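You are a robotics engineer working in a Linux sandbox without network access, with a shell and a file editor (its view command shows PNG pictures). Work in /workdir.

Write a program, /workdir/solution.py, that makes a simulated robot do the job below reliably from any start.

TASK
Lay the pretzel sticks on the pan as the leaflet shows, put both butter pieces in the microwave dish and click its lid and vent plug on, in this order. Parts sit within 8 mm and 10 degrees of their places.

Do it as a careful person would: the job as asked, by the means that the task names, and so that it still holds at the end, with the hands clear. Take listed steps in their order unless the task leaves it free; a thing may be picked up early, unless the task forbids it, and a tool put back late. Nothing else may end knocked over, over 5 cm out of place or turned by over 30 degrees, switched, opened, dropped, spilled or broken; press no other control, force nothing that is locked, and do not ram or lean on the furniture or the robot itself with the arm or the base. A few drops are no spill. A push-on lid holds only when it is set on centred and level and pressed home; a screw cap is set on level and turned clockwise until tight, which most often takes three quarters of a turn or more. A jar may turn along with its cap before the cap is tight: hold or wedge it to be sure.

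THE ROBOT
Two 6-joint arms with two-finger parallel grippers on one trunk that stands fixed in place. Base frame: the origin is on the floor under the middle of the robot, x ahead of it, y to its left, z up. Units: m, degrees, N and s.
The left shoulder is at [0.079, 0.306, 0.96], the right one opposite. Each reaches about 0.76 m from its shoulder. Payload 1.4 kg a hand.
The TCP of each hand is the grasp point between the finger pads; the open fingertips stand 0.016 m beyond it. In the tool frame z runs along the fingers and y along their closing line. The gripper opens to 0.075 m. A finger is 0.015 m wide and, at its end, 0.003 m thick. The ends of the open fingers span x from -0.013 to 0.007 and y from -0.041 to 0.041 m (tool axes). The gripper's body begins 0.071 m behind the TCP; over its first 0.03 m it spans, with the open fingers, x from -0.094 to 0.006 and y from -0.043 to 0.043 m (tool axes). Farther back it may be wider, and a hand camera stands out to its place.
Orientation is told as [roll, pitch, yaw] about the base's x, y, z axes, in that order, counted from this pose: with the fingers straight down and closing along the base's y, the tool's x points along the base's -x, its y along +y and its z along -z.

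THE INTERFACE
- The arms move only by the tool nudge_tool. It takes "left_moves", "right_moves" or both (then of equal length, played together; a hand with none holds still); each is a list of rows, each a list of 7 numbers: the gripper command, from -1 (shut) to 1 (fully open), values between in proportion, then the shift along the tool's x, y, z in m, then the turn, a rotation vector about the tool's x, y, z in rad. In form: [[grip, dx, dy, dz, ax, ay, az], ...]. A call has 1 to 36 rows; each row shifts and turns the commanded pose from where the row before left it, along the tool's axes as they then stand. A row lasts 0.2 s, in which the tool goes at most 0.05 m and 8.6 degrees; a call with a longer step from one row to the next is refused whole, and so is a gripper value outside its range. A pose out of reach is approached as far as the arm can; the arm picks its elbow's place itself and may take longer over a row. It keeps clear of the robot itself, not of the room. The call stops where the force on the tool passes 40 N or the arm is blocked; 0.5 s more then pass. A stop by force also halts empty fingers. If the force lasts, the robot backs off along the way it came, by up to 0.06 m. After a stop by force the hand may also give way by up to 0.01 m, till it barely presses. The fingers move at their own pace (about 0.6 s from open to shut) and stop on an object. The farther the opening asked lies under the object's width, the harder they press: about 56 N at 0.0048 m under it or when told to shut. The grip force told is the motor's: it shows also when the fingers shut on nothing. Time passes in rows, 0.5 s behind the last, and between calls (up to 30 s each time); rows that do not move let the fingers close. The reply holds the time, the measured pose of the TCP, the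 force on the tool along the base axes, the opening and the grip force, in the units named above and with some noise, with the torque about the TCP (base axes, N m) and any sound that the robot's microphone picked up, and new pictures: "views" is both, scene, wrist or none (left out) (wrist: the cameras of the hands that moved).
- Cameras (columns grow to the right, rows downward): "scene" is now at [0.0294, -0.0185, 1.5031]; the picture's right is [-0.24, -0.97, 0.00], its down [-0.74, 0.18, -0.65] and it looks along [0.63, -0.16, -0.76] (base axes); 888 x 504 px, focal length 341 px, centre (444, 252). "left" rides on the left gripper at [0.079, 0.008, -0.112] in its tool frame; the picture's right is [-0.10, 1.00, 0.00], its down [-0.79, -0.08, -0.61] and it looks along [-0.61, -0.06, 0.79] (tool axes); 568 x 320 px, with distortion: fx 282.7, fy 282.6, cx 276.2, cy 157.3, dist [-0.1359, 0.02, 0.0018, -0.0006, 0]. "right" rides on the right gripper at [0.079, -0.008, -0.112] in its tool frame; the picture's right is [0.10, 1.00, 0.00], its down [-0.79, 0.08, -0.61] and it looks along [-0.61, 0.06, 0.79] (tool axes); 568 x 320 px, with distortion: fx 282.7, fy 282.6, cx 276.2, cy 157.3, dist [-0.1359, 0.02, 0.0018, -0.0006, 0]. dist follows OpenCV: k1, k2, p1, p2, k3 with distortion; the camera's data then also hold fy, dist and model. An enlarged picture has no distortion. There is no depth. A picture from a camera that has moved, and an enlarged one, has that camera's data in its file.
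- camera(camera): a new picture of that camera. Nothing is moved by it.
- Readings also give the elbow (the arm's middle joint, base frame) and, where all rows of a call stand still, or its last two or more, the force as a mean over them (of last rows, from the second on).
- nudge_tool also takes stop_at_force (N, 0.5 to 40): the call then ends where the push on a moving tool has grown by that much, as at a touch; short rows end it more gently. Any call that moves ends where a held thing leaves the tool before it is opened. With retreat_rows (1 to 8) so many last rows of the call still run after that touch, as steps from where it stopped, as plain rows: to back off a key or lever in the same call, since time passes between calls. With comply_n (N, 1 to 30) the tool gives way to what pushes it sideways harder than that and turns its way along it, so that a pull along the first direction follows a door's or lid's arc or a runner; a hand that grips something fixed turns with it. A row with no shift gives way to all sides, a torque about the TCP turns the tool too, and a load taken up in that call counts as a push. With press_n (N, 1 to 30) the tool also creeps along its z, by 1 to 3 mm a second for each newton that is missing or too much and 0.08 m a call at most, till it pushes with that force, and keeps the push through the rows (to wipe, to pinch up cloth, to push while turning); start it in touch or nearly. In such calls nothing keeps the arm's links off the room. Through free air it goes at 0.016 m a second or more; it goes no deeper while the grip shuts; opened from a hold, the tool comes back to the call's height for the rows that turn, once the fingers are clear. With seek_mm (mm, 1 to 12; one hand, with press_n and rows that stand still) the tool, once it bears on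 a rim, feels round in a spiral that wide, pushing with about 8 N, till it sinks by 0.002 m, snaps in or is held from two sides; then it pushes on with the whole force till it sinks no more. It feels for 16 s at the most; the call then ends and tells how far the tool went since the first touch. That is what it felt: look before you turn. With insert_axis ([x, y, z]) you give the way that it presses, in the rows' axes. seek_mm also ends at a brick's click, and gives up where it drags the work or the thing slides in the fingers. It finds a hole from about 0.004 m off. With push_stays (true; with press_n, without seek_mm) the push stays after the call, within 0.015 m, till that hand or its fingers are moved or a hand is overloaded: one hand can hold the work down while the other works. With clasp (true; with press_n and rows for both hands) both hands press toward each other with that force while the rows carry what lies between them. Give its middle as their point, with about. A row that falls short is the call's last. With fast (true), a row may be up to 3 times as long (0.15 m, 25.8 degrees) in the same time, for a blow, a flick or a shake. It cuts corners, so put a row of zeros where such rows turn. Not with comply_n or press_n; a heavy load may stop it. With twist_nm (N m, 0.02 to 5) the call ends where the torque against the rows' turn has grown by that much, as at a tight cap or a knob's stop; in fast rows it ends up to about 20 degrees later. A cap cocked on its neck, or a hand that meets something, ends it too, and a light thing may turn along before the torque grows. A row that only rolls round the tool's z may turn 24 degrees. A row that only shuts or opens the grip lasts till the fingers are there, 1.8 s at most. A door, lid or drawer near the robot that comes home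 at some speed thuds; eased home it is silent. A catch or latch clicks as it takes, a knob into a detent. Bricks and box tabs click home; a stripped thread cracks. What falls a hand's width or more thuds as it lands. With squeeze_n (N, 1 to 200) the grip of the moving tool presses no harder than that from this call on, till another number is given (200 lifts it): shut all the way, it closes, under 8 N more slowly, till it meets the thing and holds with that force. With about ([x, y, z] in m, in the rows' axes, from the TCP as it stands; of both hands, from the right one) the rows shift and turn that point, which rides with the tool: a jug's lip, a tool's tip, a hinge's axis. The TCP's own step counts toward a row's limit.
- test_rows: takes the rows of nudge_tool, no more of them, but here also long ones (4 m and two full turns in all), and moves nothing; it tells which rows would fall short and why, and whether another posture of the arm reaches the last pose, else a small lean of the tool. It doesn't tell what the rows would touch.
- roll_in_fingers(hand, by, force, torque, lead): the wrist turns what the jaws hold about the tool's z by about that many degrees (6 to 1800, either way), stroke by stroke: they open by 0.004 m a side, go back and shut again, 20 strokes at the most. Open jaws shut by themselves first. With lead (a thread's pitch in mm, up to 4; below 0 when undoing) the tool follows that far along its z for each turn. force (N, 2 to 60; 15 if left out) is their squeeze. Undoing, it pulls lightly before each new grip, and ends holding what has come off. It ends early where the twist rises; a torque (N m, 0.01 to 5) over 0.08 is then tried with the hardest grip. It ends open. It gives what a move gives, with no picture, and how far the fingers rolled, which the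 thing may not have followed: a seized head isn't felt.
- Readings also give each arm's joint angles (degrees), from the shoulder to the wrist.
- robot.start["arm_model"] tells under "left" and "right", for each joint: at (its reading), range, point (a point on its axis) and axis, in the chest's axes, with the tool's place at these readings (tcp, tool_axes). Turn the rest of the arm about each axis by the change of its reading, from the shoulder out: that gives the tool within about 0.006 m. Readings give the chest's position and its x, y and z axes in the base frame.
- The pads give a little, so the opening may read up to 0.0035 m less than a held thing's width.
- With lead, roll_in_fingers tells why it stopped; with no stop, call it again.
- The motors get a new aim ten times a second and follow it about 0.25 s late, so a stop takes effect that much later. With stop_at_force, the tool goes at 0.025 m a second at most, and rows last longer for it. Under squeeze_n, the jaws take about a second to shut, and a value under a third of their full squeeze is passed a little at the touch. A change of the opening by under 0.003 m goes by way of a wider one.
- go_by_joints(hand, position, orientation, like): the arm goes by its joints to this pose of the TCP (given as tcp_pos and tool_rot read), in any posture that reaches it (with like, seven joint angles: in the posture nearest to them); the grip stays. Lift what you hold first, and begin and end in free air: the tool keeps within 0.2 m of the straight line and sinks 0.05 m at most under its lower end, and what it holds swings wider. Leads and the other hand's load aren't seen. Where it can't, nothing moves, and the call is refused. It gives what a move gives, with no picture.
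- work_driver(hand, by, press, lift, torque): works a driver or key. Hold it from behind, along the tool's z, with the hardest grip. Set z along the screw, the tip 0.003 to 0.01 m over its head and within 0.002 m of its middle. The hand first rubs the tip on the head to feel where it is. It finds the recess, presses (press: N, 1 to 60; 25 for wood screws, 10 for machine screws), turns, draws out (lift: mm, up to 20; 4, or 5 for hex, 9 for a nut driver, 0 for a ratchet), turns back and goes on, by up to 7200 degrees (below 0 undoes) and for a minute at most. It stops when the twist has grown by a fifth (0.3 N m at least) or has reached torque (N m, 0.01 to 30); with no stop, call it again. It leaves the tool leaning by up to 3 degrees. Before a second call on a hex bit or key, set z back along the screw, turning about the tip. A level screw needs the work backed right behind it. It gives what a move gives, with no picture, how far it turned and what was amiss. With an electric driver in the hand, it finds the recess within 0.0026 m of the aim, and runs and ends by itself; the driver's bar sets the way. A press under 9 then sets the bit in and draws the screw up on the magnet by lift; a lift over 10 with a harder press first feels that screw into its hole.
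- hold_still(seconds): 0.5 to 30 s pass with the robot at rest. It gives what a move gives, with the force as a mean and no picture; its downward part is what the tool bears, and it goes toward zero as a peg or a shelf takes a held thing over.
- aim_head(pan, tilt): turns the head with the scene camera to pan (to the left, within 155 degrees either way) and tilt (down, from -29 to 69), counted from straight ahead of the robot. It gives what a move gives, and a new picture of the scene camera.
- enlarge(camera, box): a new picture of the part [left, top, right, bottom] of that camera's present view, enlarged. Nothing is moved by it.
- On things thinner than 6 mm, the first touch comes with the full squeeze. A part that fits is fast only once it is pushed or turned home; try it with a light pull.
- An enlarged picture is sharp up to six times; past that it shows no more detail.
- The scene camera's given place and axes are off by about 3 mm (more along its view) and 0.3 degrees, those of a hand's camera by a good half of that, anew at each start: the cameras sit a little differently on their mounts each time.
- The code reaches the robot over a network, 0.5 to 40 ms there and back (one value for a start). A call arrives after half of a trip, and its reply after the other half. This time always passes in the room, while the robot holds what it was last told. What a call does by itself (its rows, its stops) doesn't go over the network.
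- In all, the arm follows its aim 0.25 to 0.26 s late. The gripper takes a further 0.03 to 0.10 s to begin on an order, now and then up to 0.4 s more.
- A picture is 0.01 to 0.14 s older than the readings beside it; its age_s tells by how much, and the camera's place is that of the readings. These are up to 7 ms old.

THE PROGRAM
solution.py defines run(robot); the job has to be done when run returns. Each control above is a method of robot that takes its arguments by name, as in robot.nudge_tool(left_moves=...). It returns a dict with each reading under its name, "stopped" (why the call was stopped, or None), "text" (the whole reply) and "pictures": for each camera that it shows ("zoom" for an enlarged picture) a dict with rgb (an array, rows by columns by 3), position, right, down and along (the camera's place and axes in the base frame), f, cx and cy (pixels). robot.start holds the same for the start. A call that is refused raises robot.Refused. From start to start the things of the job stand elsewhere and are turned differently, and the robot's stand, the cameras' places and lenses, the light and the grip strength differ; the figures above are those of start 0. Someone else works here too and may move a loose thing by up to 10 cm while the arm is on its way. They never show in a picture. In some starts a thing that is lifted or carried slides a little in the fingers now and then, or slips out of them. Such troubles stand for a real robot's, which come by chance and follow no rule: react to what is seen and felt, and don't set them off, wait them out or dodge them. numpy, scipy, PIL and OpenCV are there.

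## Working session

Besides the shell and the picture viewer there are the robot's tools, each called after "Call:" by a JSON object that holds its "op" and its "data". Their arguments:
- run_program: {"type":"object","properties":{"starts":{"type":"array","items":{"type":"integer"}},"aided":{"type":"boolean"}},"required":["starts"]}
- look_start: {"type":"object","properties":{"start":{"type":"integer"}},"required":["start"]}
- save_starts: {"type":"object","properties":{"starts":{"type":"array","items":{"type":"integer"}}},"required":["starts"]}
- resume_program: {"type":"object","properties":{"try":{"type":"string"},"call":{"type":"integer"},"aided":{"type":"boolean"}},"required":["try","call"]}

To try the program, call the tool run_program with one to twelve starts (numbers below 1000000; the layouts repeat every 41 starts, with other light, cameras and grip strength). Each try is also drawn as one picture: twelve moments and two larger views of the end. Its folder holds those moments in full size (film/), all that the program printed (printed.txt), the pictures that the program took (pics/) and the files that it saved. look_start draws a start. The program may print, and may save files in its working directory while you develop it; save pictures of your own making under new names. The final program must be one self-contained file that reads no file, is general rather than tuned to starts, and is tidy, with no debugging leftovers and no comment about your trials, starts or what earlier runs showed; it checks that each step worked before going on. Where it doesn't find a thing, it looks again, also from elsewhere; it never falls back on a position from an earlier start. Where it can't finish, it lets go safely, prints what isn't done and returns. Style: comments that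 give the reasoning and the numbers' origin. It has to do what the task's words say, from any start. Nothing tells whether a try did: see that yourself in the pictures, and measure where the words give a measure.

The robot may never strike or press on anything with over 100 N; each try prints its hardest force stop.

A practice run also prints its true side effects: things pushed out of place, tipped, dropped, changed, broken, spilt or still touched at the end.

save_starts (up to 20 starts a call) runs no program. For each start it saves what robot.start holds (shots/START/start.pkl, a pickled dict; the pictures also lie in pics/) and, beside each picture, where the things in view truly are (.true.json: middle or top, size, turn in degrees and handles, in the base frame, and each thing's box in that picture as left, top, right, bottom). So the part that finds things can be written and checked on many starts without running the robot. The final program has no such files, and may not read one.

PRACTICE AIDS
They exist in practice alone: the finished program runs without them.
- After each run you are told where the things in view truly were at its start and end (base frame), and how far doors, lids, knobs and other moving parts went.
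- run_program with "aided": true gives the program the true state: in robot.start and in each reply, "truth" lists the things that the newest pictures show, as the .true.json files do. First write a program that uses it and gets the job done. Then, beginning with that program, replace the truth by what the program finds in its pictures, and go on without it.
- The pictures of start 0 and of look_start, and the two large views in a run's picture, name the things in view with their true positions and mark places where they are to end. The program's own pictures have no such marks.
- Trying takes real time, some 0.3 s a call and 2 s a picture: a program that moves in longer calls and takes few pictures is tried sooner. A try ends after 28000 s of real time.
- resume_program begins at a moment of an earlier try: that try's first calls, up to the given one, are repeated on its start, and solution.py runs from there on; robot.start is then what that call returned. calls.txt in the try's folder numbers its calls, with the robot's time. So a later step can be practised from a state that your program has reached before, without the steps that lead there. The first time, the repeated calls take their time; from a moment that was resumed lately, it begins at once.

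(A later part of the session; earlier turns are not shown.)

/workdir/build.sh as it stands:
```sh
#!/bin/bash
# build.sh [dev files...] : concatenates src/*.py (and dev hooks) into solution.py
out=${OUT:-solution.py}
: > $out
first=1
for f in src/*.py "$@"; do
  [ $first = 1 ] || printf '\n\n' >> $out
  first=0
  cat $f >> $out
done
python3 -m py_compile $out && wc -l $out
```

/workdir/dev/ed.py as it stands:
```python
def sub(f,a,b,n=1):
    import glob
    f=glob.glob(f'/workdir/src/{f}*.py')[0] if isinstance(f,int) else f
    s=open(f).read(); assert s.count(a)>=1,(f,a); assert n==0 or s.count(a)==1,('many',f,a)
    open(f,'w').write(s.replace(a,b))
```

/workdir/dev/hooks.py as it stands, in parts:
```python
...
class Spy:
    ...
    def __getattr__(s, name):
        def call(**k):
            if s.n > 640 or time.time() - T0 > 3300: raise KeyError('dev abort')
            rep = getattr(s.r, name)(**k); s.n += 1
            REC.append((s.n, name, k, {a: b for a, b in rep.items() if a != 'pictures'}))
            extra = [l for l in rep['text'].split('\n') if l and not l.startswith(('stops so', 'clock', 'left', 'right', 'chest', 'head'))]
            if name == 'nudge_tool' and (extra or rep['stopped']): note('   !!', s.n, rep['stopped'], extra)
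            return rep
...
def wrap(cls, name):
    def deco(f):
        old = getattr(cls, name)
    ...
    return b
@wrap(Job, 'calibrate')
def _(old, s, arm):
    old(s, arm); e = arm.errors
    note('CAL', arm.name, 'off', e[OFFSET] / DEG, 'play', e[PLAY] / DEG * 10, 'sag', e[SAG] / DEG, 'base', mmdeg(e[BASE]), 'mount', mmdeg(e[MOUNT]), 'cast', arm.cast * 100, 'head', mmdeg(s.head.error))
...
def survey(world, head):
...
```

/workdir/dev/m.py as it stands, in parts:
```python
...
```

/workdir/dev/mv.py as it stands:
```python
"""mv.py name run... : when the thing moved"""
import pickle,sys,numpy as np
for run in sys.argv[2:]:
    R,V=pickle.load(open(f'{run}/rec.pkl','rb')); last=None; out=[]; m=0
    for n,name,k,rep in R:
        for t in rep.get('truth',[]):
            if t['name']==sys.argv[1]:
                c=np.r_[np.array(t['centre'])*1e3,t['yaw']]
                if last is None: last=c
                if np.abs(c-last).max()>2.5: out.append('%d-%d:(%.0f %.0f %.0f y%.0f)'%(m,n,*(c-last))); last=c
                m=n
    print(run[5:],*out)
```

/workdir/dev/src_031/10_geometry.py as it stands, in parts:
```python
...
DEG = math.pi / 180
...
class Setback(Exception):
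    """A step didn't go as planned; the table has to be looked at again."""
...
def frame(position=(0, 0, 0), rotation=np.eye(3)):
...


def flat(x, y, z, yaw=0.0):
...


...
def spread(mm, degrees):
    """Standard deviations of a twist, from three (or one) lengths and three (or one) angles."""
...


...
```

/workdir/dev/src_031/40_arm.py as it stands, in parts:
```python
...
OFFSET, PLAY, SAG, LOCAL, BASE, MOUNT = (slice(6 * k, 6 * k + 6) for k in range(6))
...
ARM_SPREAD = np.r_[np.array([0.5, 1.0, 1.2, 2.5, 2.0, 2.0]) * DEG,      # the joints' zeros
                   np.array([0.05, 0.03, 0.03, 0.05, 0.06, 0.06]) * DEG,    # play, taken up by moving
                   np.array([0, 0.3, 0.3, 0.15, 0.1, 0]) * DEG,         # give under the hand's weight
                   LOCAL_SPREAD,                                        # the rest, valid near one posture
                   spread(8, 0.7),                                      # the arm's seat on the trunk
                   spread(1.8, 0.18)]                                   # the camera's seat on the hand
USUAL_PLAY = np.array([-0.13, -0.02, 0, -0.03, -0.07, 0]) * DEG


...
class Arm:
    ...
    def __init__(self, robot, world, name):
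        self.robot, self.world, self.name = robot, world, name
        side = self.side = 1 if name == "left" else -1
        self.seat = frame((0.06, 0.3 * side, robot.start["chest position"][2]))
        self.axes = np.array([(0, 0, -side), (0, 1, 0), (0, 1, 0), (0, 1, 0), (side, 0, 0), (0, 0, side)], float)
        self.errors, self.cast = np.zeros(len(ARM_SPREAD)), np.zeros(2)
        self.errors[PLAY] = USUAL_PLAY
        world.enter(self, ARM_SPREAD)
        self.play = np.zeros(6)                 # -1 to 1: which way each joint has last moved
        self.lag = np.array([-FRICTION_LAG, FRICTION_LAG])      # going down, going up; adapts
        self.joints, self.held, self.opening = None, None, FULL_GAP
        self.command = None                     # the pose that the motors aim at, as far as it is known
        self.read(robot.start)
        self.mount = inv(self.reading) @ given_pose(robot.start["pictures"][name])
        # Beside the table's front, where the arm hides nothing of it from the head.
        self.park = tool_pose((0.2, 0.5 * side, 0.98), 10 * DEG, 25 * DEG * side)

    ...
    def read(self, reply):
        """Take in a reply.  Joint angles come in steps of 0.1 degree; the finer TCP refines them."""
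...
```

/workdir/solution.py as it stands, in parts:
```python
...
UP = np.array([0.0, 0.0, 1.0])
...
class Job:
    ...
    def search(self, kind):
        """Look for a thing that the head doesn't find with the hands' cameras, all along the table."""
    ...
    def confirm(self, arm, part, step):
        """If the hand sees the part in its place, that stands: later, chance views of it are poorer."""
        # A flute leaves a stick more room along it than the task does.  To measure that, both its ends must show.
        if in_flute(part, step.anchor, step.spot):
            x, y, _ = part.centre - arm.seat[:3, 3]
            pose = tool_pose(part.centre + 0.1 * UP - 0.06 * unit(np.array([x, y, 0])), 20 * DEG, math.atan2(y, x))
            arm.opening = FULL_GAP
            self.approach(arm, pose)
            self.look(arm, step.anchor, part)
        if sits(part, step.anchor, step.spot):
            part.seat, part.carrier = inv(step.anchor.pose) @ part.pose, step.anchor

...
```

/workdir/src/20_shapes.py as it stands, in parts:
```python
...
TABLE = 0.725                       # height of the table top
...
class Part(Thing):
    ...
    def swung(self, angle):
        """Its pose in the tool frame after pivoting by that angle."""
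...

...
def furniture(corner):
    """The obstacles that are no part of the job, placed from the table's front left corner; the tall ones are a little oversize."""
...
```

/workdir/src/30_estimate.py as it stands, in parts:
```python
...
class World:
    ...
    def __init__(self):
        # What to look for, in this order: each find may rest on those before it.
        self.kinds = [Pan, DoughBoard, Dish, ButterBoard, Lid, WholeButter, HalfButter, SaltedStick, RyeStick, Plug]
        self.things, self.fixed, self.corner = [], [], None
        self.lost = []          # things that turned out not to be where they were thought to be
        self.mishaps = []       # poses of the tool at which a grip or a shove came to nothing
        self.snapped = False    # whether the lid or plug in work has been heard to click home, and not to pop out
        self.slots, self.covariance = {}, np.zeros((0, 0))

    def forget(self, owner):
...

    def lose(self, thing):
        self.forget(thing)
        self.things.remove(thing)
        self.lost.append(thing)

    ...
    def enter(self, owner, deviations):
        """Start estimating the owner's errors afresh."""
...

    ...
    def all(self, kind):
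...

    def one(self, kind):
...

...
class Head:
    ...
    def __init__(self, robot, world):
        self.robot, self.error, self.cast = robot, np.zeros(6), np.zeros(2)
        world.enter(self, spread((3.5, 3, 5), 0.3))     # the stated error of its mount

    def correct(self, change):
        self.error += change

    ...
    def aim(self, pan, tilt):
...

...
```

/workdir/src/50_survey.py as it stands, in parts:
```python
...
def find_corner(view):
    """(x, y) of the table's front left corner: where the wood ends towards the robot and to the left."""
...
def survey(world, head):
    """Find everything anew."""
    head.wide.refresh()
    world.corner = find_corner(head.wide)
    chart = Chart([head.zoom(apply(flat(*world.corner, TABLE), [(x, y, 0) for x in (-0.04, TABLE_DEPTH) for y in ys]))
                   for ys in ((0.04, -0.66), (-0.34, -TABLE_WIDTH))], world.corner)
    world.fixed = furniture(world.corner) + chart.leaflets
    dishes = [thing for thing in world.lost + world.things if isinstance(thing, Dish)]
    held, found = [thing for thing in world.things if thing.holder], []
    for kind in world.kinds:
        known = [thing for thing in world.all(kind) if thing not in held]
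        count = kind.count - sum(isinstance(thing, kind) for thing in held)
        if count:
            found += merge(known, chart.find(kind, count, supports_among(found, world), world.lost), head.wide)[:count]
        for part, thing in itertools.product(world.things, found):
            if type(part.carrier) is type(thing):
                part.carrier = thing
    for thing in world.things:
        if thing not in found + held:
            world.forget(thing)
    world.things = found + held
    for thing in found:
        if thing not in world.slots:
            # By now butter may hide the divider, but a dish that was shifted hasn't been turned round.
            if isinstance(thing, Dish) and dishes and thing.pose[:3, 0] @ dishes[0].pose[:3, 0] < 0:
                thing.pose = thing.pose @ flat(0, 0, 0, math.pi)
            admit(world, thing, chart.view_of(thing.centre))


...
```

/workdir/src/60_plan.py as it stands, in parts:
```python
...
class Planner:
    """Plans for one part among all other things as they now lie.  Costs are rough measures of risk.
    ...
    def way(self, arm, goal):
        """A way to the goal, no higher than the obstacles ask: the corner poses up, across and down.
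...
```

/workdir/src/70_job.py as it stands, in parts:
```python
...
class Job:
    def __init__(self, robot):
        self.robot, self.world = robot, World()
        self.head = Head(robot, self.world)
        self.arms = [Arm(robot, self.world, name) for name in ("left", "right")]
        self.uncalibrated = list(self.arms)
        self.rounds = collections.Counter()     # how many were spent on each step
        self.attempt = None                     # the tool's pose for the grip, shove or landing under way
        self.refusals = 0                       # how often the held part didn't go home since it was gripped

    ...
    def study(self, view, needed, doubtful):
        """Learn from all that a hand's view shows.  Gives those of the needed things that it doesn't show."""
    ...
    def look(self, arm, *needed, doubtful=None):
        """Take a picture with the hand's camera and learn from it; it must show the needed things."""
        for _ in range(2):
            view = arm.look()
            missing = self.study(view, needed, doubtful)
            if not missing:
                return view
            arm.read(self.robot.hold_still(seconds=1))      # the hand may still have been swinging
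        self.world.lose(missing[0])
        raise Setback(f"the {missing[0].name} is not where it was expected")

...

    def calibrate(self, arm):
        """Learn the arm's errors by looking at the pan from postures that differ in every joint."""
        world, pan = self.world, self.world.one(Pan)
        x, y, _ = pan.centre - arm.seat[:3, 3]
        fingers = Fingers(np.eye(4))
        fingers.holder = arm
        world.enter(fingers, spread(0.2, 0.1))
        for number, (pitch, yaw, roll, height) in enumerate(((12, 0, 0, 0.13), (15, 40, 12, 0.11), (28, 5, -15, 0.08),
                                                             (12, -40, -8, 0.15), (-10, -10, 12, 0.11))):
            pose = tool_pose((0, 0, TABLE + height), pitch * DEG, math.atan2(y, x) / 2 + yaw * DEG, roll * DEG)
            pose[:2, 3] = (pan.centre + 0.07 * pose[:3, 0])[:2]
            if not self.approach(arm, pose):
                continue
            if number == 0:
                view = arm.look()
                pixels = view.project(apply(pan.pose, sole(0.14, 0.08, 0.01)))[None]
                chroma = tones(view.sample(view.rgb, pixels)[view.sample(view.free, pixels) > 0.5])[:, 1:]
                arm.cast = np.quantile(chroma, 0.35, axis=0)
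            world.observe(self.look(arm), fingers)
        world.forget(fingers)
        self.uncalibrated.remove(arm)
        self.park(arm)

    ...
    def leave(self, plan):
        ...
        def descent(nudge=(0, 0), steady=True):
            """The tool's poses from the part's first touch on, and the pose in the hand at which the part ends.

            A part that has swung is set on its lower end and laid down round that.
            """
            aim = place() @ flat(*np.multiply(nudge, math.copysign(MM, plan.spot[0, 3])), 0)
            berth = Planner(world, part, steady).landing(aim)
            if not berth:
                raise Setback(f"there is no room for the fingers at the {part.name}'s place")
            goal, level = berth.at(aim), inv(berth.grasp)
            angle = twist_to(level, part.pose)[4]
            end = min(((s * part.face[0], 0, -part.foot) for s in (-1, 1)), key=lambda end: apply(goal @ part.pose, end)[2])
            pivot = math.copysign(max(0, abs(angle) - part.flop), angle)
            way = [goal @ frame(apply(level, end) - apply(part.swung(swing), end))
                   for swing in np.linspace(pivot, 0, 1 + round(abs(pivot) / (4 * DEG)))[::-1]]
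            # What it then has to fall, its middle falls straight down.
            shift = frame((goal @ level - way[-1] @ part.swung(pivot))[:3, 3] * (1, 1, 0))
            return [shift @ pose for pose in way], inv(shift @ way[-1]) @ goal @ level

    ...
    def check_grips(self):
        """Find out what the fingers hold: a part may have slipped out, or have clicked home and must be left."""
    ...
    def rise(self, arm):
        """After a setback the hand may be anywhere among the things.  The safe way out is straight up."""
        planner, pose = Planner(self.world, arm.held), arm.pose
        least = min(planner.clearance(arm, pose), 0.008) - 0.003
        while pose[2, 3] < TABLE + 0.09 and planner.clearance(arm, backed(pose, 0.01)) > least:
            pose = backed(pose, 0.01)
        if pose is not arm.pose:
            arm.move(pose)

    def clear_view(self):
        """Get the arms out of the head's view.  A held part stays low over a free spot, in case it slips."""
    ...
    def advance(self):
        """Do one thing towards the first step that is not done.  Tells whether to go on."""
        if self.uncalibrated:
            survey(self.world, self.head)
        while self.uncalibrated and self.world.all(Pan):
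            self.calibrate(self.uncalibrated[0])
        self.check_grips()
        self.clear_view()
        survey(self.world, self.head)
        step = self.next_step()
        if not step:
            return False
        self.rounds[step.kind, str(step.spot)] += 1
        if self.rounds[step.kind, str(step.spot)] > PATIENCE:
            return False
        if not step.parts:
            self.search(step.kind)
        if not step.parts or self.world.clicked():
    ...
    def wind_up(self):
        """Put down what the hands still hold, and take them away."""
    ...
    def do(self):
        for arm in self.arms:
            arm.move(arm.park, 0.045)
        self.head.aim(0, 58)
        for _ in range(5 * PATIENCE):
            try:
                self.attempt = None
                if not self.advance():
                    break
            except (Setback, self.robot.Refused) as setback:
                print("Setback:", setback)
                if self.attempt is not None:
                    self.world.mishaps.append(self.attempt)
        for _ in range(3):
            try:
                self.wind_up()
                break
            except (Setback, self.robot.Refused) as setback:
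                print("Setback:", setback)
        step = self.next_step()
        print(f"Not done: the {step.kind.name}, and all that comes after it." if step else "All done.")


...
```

Call:
{"op": "run_program", "data": {"starts": [41,76,78,80], "aided": true}}

```text
start 41: the program ran to its end; ended at 645 s after 263 calls; force stops 0; side effects: none; picture: runs/033_start41/film.png
truly, at the start (base frame, m): fluted pan middle [0.531, -0.096, 0.734], turned -91.0 degrees; salted pretzel stick middle [0.465, 0.412, 0.751], turned 12.0 degrees; rye pretzel stick middle [0.533, 0.212, 0.751], turned -1.0 degrees; salted pretzel stick middle [0.535, 0.353, 0.751], turned -1.0 degrees; rye pretzel stick middle [0.415, 0.302, 0.746], turned -1.0 degrees; salted pretzel stick middle [0.381, -0.075, 0.737], turned 97.0 degrees; rye pretzel stick middle [0.525, 0.156, 0.751], turned 172.0 degrees; salted pretzel stick middle [0.534, 0.259, 0.751], turned 0.0 degrees; microwave dish middle [0.496, -0.404, 0.748], turned -92.0 degrees; whole butter stick middle [0.396, -0.437, 0.747], turned -95.0 degrees; half butter stick middle [0.391, -0.332, 0.747], turned 82.0 degrees; microwave dish lid middle [0.595, -0.405, 0.737], turned -90.0 degrees; vent plug middle [0.33, -0.319, 0.736], turned 46.0 degrees; plug rest middle [0.377, -0.21, 0.731], turned -90.0 degrees; butter board middle [0.399, -0.392, 0.728], turned -95.0 degrees; dough board middle [0.532, 0.259, 0.732], turned -90.0 degrees
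truly, at the end (base frame, m): fluted pan middle [0.531, -0.096, 0.734], turned -91.0 degrees; salted pretzel stick middle [0.536, -0.055, 0.741], turned -1.0 degrees; rye pretzel stick middle [0.538, -0.015, 0.741], turned -1.0 degrees; salted pretzel stick middle [0.531, -0.139, 0.741], turned -1.0 degrees; rye pretzel stick middle [0.529, -0.096, 0.741], turned -1.0 degrees; salted pretzel stick middle [0.529, -0.218, 0.741], turned -3.0 degrees; rye pretzel stick middle [0.529, -0.179, 0.741], turned 179.0 degrees; salted pretzel stick middle [0.537, 0.027, 0.741], turned -1.0 degrees; microwave dish middle [0.496, -0.404, 0.748], turned -92.0 degrees; whole butter stick middle [0.396, -0.437, 0.747], turned -95.0 degrees; half butter stick middle [0.391, -0.332, 0.747], turned 82.0 degrees; microwave dish lid middle [0.595, -0.405, 0.737], turned -90.0 degrees; vent plug middle [0.33, -0.319, 0.736], turned 46.0 degrees; caddy handle middle [0.392, -0.655, 0.751], turned 0.0 degrees; butter board middle [0.399, -0.392, 0.728], turned -95.0 degrees; caddy slat middle [0.447, -0.65, 0.753], turned -90.0 degrees
All done.

start 76: the program ran to its end; ended at 1004 s after 401 calls; force stops 0; side effects: none; picture: runs/033_start76/film.png
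truly, at the start (base frame, m): fluted pan middle [0.577, -0.155, 0.734], turned -89.0 degrees; salted pretzel stick middle [0.565, 0.346, 0.751], turned 1.0 degrees; rye pretzel stick middle [0.57, 0.158, 0.751], turned 0.0 degrees; salted pretzel stick middle [0.57, 0.299, 0.751], turned 0.0 degrees; rye pretzel stick middle [0.562, 0.252, 0.751], turned 2.0 degrees; salted pretzel stick middle [0.484, 0.061, 0.751], turned 1.0 degrees; rye pretzel stick middle [0.424, -0.047, 0.737], turned 85.0 degrees; salted pretzel stick middle [0.571, 0.205, 0.751], turned 1.0 degrees; microwave dish middle [0.54, -0.462, 0.748], turned -88.0 degrees; whole butter stick middle [0.435, -0.466, 0.747], turned -64.0 degrees; half butter stick middle [0.424, -0.353, 0.747], turned 149.0 degrees; microwave dish lid middle [0.641, -0.43, 0.737], turned -91.0 degrees; vent plug middle [0.452, -0.153, 0.736], turned 161.0 degrees; plug rest middle [0.427, -0.26, 0.731], turned -90.0 degrees; butter board middle [0.447, -0.451, 0.728], turned -88.0 degrees; dough board middle [0.568, 0.205, 0.732], turned -89.0 degrees
truly, at the end (base frame, m): fluted pan middle [0.577, -0.154, 0.734], turned -89.0 degrees; salted pretzel stick middle [0.576, -0.032, 0.741], turned -180.0 degrees; rye pretzel stick middle [0.583, -0.155, 0.741], turned -179.0 degrees; salted pretzel stick middle [0.575, -0.114, 0.741], turned -179.0 degrees; rye pretzel stick middle [0.573, -0.076, 0.741], turned 1.0 degrees; salted pretzel stick middle [0.58, -0.275, 0.741], turned 1.0 degrees; rye pretzel stick middle [0.58, -0.235, 0.741], turned 0.0 degrees; salted pretzel stick middle [0.577, -0.195, 0.741], turned -179.0 degrees; microwave dish middle [0.54, -0.462, 0.748], turned -88.0 degrees; whole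 butter stick middle [0.435, -0.466, 0.747], turned -64.0 degrees; half butter stick middle [0.424, -0.353, 0.747], turned 149.0 degrees; microwave dish lid middle [0.641, -0.43, 0.737], turned -91.0 degrees; vent plug middle [0.452, -0.153, 0.736], turned 161.0 degrees; butter board middle [0.447, -0.451, 0.728], turned -88.0 degrees; caddy handle middle [0.442, -0.705, 0.751], turned 0.0 degrees; plug rest middle [0.427, -0.26, 0.731], turned -90.0 degrees
All done.

start 78: the program ran to its end; ended at 1689 s after 551 calls; force stops 0; side effects: none; picture: runs/033_start78/film.png
truly, at the start (base frame, m): fluted pan middle [0.485, -0.066, 0.734], turned -88.0 degrees; salted pretzel stick middle [0.324, 0.362, 0.737], turned 80.0 degrees; rye pretzel stick middle [0.427, 0.244, 0.751], turned -5.0 degrees; salted pretzel stick middle [0.498, 0.426, 0.751], turned 11.0 degrees; rye pretzel stick middle [0.428, 0.339, 0.751], turned -3.0 degrees; salted pretzel stick middle [0.418, 0.198, 0.751], turned -3.0 degrees; rye pretzel stick middle [0.311, 0.14, 0.737], turned -93.0 degrees; salted pretzel stick middle [0.432, 0.291, 0.751], turned -5.0 degrees; microwave dish middle [0.443, -0.361, 0.748], turned -86.0 degrees; whole butter stick middle [0.341, -0.391, 0.747], turned -89.0 degrees; half butter stick middle [0.323, -0.253, 0.747], turned -48.0 degrees; microwave dish lid middle [0.545, -0.355, 0.737], turned -90.0 degrees; vent plug middle [0.314, -0.023, 0.736], turned 94.0 degrees; plug rest middle [0.327, -0.16, 0.731], turned -90.0 degrees; butter board middle [0.34, -0.346, 0.728], turned -89.0 degrees; dough board middle [0.429, 0.291, 0.732], turned -94.0 degrees
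truly, at the end (base frame, m): fluted pan middle [0.455, -0.066, 0.734], turned -88.0 degrees; salted pretzel stick middle [0.324, 0.362, 0.737], turned 80.0 degrees; rye pretzel stick middle [0.427, 0.244, 0.751], turned -5.0 degrees; salted pretzel stick middle [0.377, -0.048, 0.754], turned -136.0 degrees; rye pretzel stick middle [0.428, 0.339, 0.751], turned -3.0 degrees; salted pretzel stick middle [0.479, -0.185, 0.747], turned 1.0 degrees; rye pretzel stick middle [0.311, 0.14, 0.737], turned -93.0 degrees; salted pretzel stick middle [0.455, -0.108, 0.741], turned 3.0 degrees; microwave dish middle [0.443, -0.361, 0.748], turned -86.0 degrees; whole butter stick middle [0.341, -0.391, 0.747], turned -89.0 degrees; half butter stick middle [0.323, -0.253, 0.747], turned -48.0 degrees; microwave dish lid middle [0.545, -0.355, 0.737], turned -90.0 degrees; vent plug middle [0.314, -0.023, 0.736], turned 94.0 degrees; caddy handle middle [0.342, -0.605, 0.751], turned 0.0 degrees; caddy slat middle [0.397, -0.6, 0.753], turned -90.0 degrees; butter board middle [0.34, -0.346, 0.728], turned -89.0 degrees
Setback: the pan is not where it was expected
Setback: the pan is not where it was expected
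Setback: the pan is not where it was expected
Setback: the pan is not where it was expected
Setback: the pan is not where it was expected
Setback: the pan is not where it was expected
Setback: the salted stick is not where it was expected
Setback: the right arm stopped in row 10 (right hand): the held thing left the tool; the commanded pose is now the measured one
Setback: the right arm stopped in row 7 (right hand): the held thing left the tool; the commanded pose is now the measured one
Setback: the pan is not where it was expected
Setback: the salted stick doesn't go home
Setback: the salted stick doesn't go home
Setback: the salted stick is not where it was expected
Setback: the pan is not where it was expected
Setback: the pan is not where it was expected
Setback: the pan is not where it was expected
Setback: the pan is not where it was expected
Setback: the pan is not where it was expected
Setback: the pan is not where it was expected
Setback: the pan is not where it was expected
Setback: the pan is not where it was expected
Setback: the pan is not where it was expected
Not done: the pan, and all that comes after it.

start 80: the program ran to its end; ended at 700 s after 291 calls; force stops 0; side effects: none; picture: runs/033_start80/film.png
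truly, at the start (base frame, m): fluted pan middle [0.526, -0.153, 0.734], turned -94.0 degrees; salted pretzel stick middle [0.527, 0.331, 0.751], turned 0.0 degrees; rye pretzel stick middle [0.526, 0.143, 0.751], turned -1.0 degrees; salted pretzel stick middle [0.379, 0.231, 0.737], turned -97.0 degrees; rye pretzel stick middle [0.521, 0.237, 0.751], turned 1.0 degrees; salted pretzel stick middle [0.521, 0.096, 0.751], turned 1.0 degrees; rye pretzel stick middle [0.529, 0.049, 0.751], turned -1.0 degrees; salted pretzel stick middle [0.529, 0.19, 0.751], turned -1.0 degrees; microwave dish middle [0.5, -0.427, 0.748], turned -89.0 degrees; whole butter stick middle [0.366, -0.489, 0.746], turned 69.0 degrees; half butter stick middle [0.353, -0.342, 0.745], turned -152.0 degrees; microwave dish lid middle [0.601, -0.464, 0.737], turned -85.0 degrees; vent plug middle [0.375, 0.001, 0.736], turned 140.0 degrees; plug rest middle [0.377, -0.26, 0.731], turned -90.0 degrees; butter board middle [0.401, -0.445, 0.728], turned -88.0 degrees; dough board middle [0.526, 0.19, 0.732], turned -90.0 degrees
truly, at the end (base frame, m): fluted pan middle [0.527, -0.153, 0.734], turned -94.0 degrees; salted pretzel stick middle [0.53, -0.113, 0.741], turned -4.0 degrees; rye pretzel stick middle [0.526, -0.156, 0.741], turned -4.0 degrees; salted pretzel stick middle [0.515, -0.274, 0.741], turned 176.0 degrees; rye pretzel stick middle [0.534, -0.072, 0.741], turned -4.0 degrees; salted pretzel stick middle [0.519, -0.193, 0.741], turned -4.0 degrees; rye pretzel stick middle [0.515, -0.235, 0.741], turned -4.0 degrees; salted pretzel stick middle [0.537, -0.031, 0.741], turned -4.0 degrees; microwave dish middle [0.5, -0.427, 0.748], turned -89.0 degrees; whole butter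 stick middle [0.366, -0.489, 0.746], turned 69.0 degrees; half butter stick middle [0.353, -0.342, 0.745], turned -152.0 degrees; microwave dish lid middle [0.601, -0.464, 0.737], turned -85.0 degrees; vent plug middle [0.375, 0.001, 0.736], turned 140.0 degrees; butter board middle [0.401, -0.445, 0.728], turned -88.0 degrees; caddy handle middle [0.392, -0.705, 0.751], turned 0.0 degrees; caddy slat middle [0.447, -0.7, 0.753], turned -90.0 degrees
All done.
```

```bash
cd /workdir; python3 dev/conf.py runs/033_start{41,76,80}; python3 dev/mv.py "fluted pan" runs/033_start78; grep -E "^(SURVEY|SETBACK|CAL)|xPan" runs/033_start78/log.txt | sed 's/0\././g; s/  */ /g' | cut -c1-210 | head -32; tail -qn1 runs/033*/log.txt
```

```text
033_start41 | 56W24- e(-1 -7 0) t(0 -8) | 75S+ e(-0 -0 0) t(1 -0) | 100L+ e(-2 -2 0) t(-2 -1) | 127W24+ e(1 -4 0) t(0 -4) | 155W24+ e(0 -3 0) t(0 -4) | 182L- e(-3 11 -0) t(-2 11) | 200S+ e(-2 1 0) t(-1 1) | 230L+ e(0 2 -0) t(-0 2) | 258W24+ e(-1 -5 0) t(-1 -6)
033_start76 | 58W24- e(-0 -7 0) t(1 -9) | 77S+ e(2 0 1) t(2 -1) | 131L- e(2 -13 0) t(-0 -12) | 152S+ e(3 0 -0) t(1 1) | 209L+ e(-1 2 -0) t(-1 1) | 267L+ e(-0 -0 -0) t(-1 -1) | 294L- e(-1 12 0) t(-1 12) | 317S+ e(1 -1 0) t(1 -2) | 368W24+ e(-0 -5 0) t(-1 -6) | 396L+ e(-3 3 0) t(-4 3)
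033_start80 | 58L- e(2 10 -0) t(2 10) | 79S+ e(1 4 0) t(1 4) | 109W-24+ e(2 3 -0) t(0 6) | 136L+ e(0 -1 -0) t(0 -0) | 164L- e(-0 7 -0) t(-0 8) | 185S+ e(-1 -1 -1) t(-1 -1) | 211W-24+ e(1 2 -0) t(-1 6) | 239L+ e(-3 0 -0) t(-3 1) | 266L- e(0 -9 -0) t(-0 -8) | 286S+ e(-1 -0 1) t(-1 -1)
033_start78 12-13:(-30 0 0 y0)
SURVEY 7 15 pan (.484 -.068 .725 y92 t0) s.38; dough board (.427 .288 .725 y86 t0) s.34; dish (.442 -.363 .725 y-86 t0) s.27; butter board (.339 -.348 .725 y90 t0) s.17; lid (.543 -.357 .735 y90 t0) s.55; whole
 look 14 d [-.5 .2 -.9 .1 .1 -.1] | xPan 232/.08/1.0, Lid 77/.72/2.9, xDish 193/.73/3.2, BB 49/.89/.6, HB 27/.83/1.4 
 look 16 d [ 1.2 .9 . .1 -.1 .2] | xPan 209/.03/1.8, HB 81/.68/4.3 
 look 18 d [ .9 -1.7 .2 -.3 -.2 -.1] | xPan 70/.11/2.8, HB 42/.77/2.0, DB 43/.94/3.5, xSS 42/.32/3.5, xRS 34/.19/1.5 
CAL left off [-.1 -.1 .6 1.5 -.7 -3.7] play [-1.2 -.2 .1 -.4 -.5 . ] sag [. . .1 .2 . . ] base [ 8.5 -.7 .3 .1 -.1 .2] mount [-.4 .8 4.2 -.1 . . ] cast [4.5 3.5] head [-3.6 -.3 9.7 -. .1 . ]
CAL right off [ .1 -.3 .2 -3.9 1.7 -.7] play [-1.4 -.2 . -.4 -.8 -.3] sag [ . -. . .1 .1 . ] base [11.9 .7 1.4 -.5 -.2 .3] mount [ 1.8 2. 1.1 -. . -. ] cast [-3. -.1] head [-4.1 -.4 1.4 . .1 -.1]
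SURVEY 34 15 pan (.453 -.068 .725 y92 t0) s.63
 look 36 d [-.1 -1.7 -2.4 -.4 -.1 -.1] | xPan 129/.27/4.1, DB 50/.59/5.7, xSS 69/.22/3.5, xSS 75/.25/.9, xRS 76/.27/1.4, xRS 49/.38/4.4, SS 76/.40/3.5 
 look 39 d [ .1 -.3 -.4 -.1 . -. ] | xPan 93/.28/4.1, DB 38/.73/1.7, SS 64/.46/2.5, xSS 54/.28/3.8, xSS 57/.25/1.9, xRS 61/.25/1.4, xRS 31/.37/2.8 
 look 46 d [ .1 -.5 . -.1 -. -. ] | xPan 92/.26/4.6, DB 38/.86/1.7, xSS 49/.29/2.2, xSS 49/.31/2.9, xRS 52/.34/4.4, xRS 29/.41/4.3, SS 42/.33/1.6 | held [. . . . . .]
SETBACK the pan is not where it was expected
 look 59 d [-2.1 .1 -.9 -. .2 -. ] | xPan 257/.18/2.9, xLid 76/.18/3.3, xDish 79/.39/.8, SS 76/.38/4.8, xPan 254/.17/2.2, xLid 73/.17/4.1, xDish 81/.34/3.3, SS 76/.35/1.1 
SURVEY 63 15 pan (.452 -.068 .725 y92 t0) s.34; salted stick (.442 -.197 .740 y2 t3) s.47
SETBACK the pan is not where it was expected
 look 68 d [-1.1 -. -.7 -. .2 -. ] | xPan 154/.09/1.7, xLid 53/.27/4.8, xDish 151/.32/4.7, xBB 27/.06/3.6, SS 73/.22/2.6, xPan 153/.09/2.0, xLid 52/.27/6.2, xDish 152/.33/3.9, xBB 29/.05/3.6, SS 72/.25/1.5 
SURVEY 73 15 pan (.452 -.068 .725 y92 t0) s.20
SETBACK the pan is not where it was expected
 look 78 d [-1.8 -.4 -2. -.1 .5 .1] | xPan 191/.14/2.1, xLid 87/.33/7.0, xDish 137/.38/4.2, SS 76/.49/5.6, xPan 188/.14/3.6, xLid 86/.30/4.2, xDish 138/.37/2.9, SS 76/.50/2.8 
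SURVEY 83 15 pan (.452 -.068 .725 y92 t0) s.12
SETBACK the pan is not where it was expected
 look 88 d [-2.2 -.3 -1.4 -.1 .4 . ] | xPan 194/.11/3.2, xLid 78/.32/3.1, xDish 133/.34/2.0, SS 76/.49/5.4, xPan 193/.12/3.3, xLid 72/.23/2.0, xDish 133/.34/1.7, SS 76/.49/3.2 
SURVEY 93 15 pan (.453 -.068 .725 y92 t0) s.07
SETBACK the pan is not where it was expected
 look 98 d [-.6 -.2 -.9 -.1 .1 .1] | xPan 239/.69/23.5, xLid 31/.49/1.7, xDish 113/.37/1.1, SS 76/.42/.8, xPan 239/.69/23.2, xLid 27/.32/1.6, xDish 113/.37/1.5, SS 76/.40/1.2 
SURVEY 103 15 pan (.453 -.068 .725 y92 t0) s.04
SETBACK the pan is not where it was expected
 look 108 d [ .2 .5 .4 .1 -.1 -. ] | Pan 189/.07/1.5, xLid 20/.31/2.9, xDish 106/.12/8.7, xBB 40/.03/2.6, xSS 66/.20/1.1, xPan 189/.07/.1, xLid 20/.31/2.9, xDish 99/.10/6.4, xBB 40/.04/2.8, xSS 66/.20/1.1 
SURVEY 113 14 
SURVEY 120 15 
SETBACK the salted stick is not where it was expected
SURVEY 153 15 salted stick (.496 -.190 .740 y1 t0) s.23
SETBACK the right arm stopped in row 10 (right hand): the held thing left the tool; the commanded pose is now the measured one
END calls 263 t=1135 cpu 259
END calls 401 t=1736 cpu 399
END calls 551 t=3088 cpu 1143
END calls 291 t=1240 cpu 284
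```

```bash
cd /workdir; python3 dev/m.py 2 700 33_80:109,211; grep -E "look (109|211|164) " runs/033_start80/log.txt | cut -c1-200
cat > /tmp/e.py <<'E'
exec(open('/workdir/dev/ed.py').read())
sub(70,'''            # What it then has to fall, its middle falls straight down.
            shift = frame((goal @ level - way[-1] @ part.swung(pivot))[:3, 3] * (1, 1, 0))
''','''            # As it falls flat, its end slips back by half of what its middle would have gained.
            shift = frame((goal @ level - way[-1] @ part.swung(pivot))[:3, 3] * (0.5, 0.5, 0))
''')
sub(70,'''        self.uncalibrated = list(self.arms)
''','''        self.calibrated = False
''')
sub(70,'''            missing = self.study(view, needed, doubtful)
            if not missing:
''','''            missing = self.study(view, needed, doubtful)
            # Sticks are too alike to vouch for the arm's calibration.
            arm.astray = 0 if any(not isinstance(thing, Stick) and not thing.holder for thing in view.shown) else arm.astray + bool(missing)
            if not missing:
''')
sub(70,'''    def calibrate(self, arm):
        """Learn the arm's errors by looking at the pan from postures that differ in every joint."""
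        world, pan = self.world, self.world.one(Pan)
        x, y, _ = pan.centre - arm.seat[:3, 3]
''','''    def calibrate(self):
        """Estimate everything afresh.  The pan is the measure, so it must be found unmoved afterwards."""
        world, self.calibrated = self.world, False
        for arm in self.arms:
            arm.reset()
        self.head.reset()
        world.reset()
        survey(world, self.head)
        pan = world.one(Pan)
        for arm in self.arms:
            self.gauge(arm, pan)
            survey(world, self.head)
            if world.one(Pan) is not pan:
                raise Setback("the pan was moved while the arms were being calibrated on it")
        self.calibrated = True

    def gauge(self, arm, pan):
        """Learn the arm's errors by looking at the pan from postures that differ in every joint."""
        world = self.world
        x, y, _ = pan.centre - arm.seat[:3, 3]
''')
sub(70,'''        self.uncalibrated.remove(arm)
''','')
sub(70,'''        if self.uncalibrated:
            survey(self.world, self.head)
        while self.uncalibrated and self.world.all(Pan):
            self.calibrate(self.uncalibrated[0])
        self.check_grips()
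        self.clear_view()
        survey(self.world, self.head)
''','''        if not self.calibrated or any(arm.astray >= 4 for arm in self.arms):
            self.wind_up()
            self.calibrate()
        else:
            self.check_grips()
            self.clear_view()
            survey(self.world, self.head)
''')
sub(70,'''        self.head.aim(0, 58)
''','''        self.head.aim(0, 58)
        self.world.fixed = furniture(find_corner(self.head.wide))
''') if 0 else None
sub(70,'''        planner, pose = Planner(self.world, arm.held), arm.pose
''','''        if arm.pose[2, 3] >= TABLE + 0.09:
            return
        planner, pose = Planner(self.world, arm.held), arm.pose
''')
sub(40,'''        self.errors, self.cast = np.zeros(len(ARM_SPREAD)), np.zeros(2)
        self.errors[PLAY] = USUAL_PLAY
        world.enter(self, ARM_SPREAD)
''','''        self.errors, self.cast = USUAL_ERRORS.copy(), np.zeros(2)
        world.enter(self, ARM_SPREAD)
        self.astray = 0                         # its pictures in a row in which nothing was where it was expected
''')
sub(40,'''USUAL_PLAY = np.array([-0.13, -0.02, 0, -0.03, -0.07, 0]) * DEG
''','''USUAL_ERRORS = np.zeros(len(ARM_SPREAD))
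USUAL_ERRORS[PLAY] = np.array([-0.13, -0.02, 0, -0.03, -0.07, 0]) * DEG
''')
sub(40,'''    def correct(self, change):
''','''    def reset(self):
        self.world.enter(self, ARM_SPREAD)
        self.correct(USUAL_ERRORS - self.errors)
        self.astray = 0

    def correct(self, change):
''')
sub(30,'''        self.robot, self.error, self.cast = robot, np.zeros(6), np.zeros(2)
        world.enter(self, spread((3.5, 3, 5), 0.3))     # the stated error of its mount
''','''        self.robot, self.world, self.cast, self.wide = robot, world, np.zeros(2), None
        self.reset()

    def reset(self):
        self.error = np.zeros(6)
        self.world.enter(self, spread((3.5, 3, 5), 0.3))    # the stated error of its mount
''')
sub(30,'''    def lose(self, thing):
''','''    def reset(self):
        """Forget where things are, but not which parts have been put in their places or are in doubt."""
        for thing in self.things:
            self.forget(thing)
        self.things = [thing for thing in self.things if thing.carrier]
        self.lost = [thing for thing in self.lost if isinstance(thing, Part)]

    def lose(self, thing):
''')
sub(30,'''        self.mishaps = []  ''','''        self.dish_heading = np.zeros(3)
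        self.mishaps = []  ''') if 0 else None
sub(30,'''        self.things, self.fixed, self.corner = [], [], None
''','''        self.things, self.fixed, self.corner, self.dish_heading = [], [], None, np.zeros(3)
''')
sub(50,'''    dishes = [thing for thing in world.lost + world.things if isinstance(thing, Dish)]
''','')
sub(50,'''            if isinstance(thing, Dish) and dishes and thing.pose[:3, 0] @ dishes[0].pose[:3, 0] < 0:
                thing.pose = thing.pose @ flat(0, 0, 0, math.pi)
''','''            if isinstance(thing, Dish):
                thing.pose = thing.pose @ flat(0, 0, 0, math.pi * (thing.pose[:3, 0] @ world.dish_heading < 0))
                world.dish_heading = thing.pose[:3, 0]
''')
sub('/workdir/dev/hooks.py','''@wrap(Job, 'calibrate')
def _(old, s, arm):
    old(s, arm);''','''@wrap(Job, 'gauge')
def _(old, s, arm, pan):
    old(s, arm, pan);''')
sub('/workdir/dev/hooks.py',"s.n > 640 or time.time() - T0 > 3300","s.n > 680 or time.time() - T0 > 3000")
E
python3 /tmp/e.py; grep -n "USUAL_PLAY\|uncalibrated" src/*.py dev/hooks.py; ./build.sh dev/hooks.py
```

```text
   look 109 d [ 1.1 -0.5  0.2 -0.  -0.  -0. ] | Pan 228/0.86/0.4, Lid 39/0.92/0.8, Dish 48/0.92/0.6, DB 56/0.82/2.3, SS 25/0.79/0.8, SS 76/0.45/5.7, xRS 76/0.26/1.6, xRS 64/0.14/0.6 
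   look 164 d [-0.7 -0.9  0.1  0.  -0.1 -0. ] | Pan 160/0.77/1.3, HB 32/0.79/2.6, DB 44/0.89/2.0, SS 76/0.73/1.5, RS 27/0.45/1.1, RS 59/0.47/0.3 
   look 211 d [ 0.2  0.1  0.3  0.  -0.   0.1] | Pan 161/0.93/0.8, Lid 81/0.90/1.2, Dish 93/0.91/0.8, xRS 39/0.20/1.3, RS 76/0.40/3.4 
2467 solution.py
```

View /tmp/m.png

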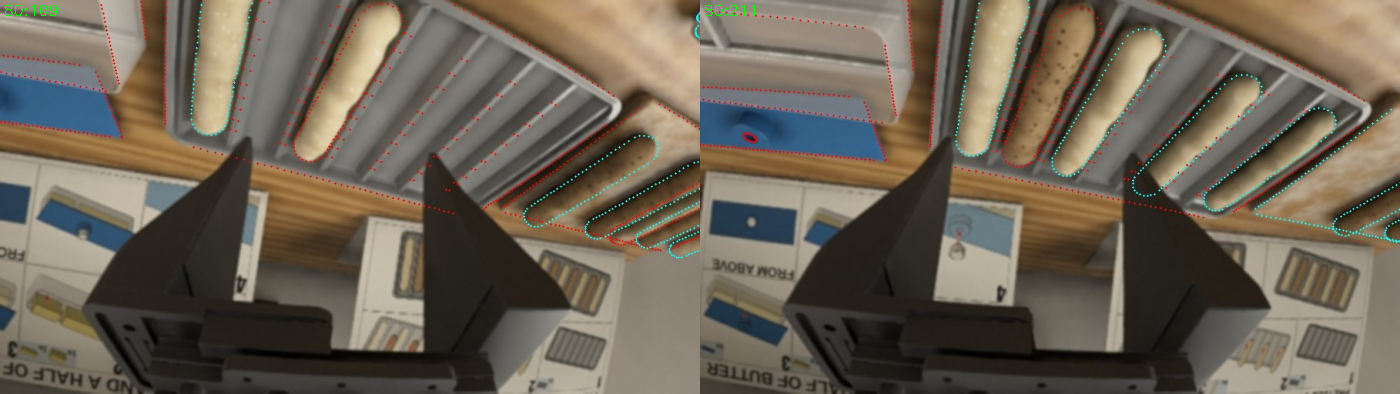

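```bash
cd /workdir; cat > /tmp/e.py <<'E'
exec(open('/workdir/dev/ed.py').read())
sub(70,"0.1 * UP - 0.06 * unit","0.1 * UP - 0.075 * unit")
sub(70,'''        survey(world, self.head)
        pan = world.one(Pan)
''','''        survey(world, self.head)
        if not world.all(Pan):
            self.search(Pan)
        pan = world.one(Pan)
''')
E
python3 /tmp/e.py; ./build.sh dev/hooks.py; python3 -m pyflakes solution.py 2>/dev/null | grep -v redefinition | head
```

```text
2469 solution.py
```

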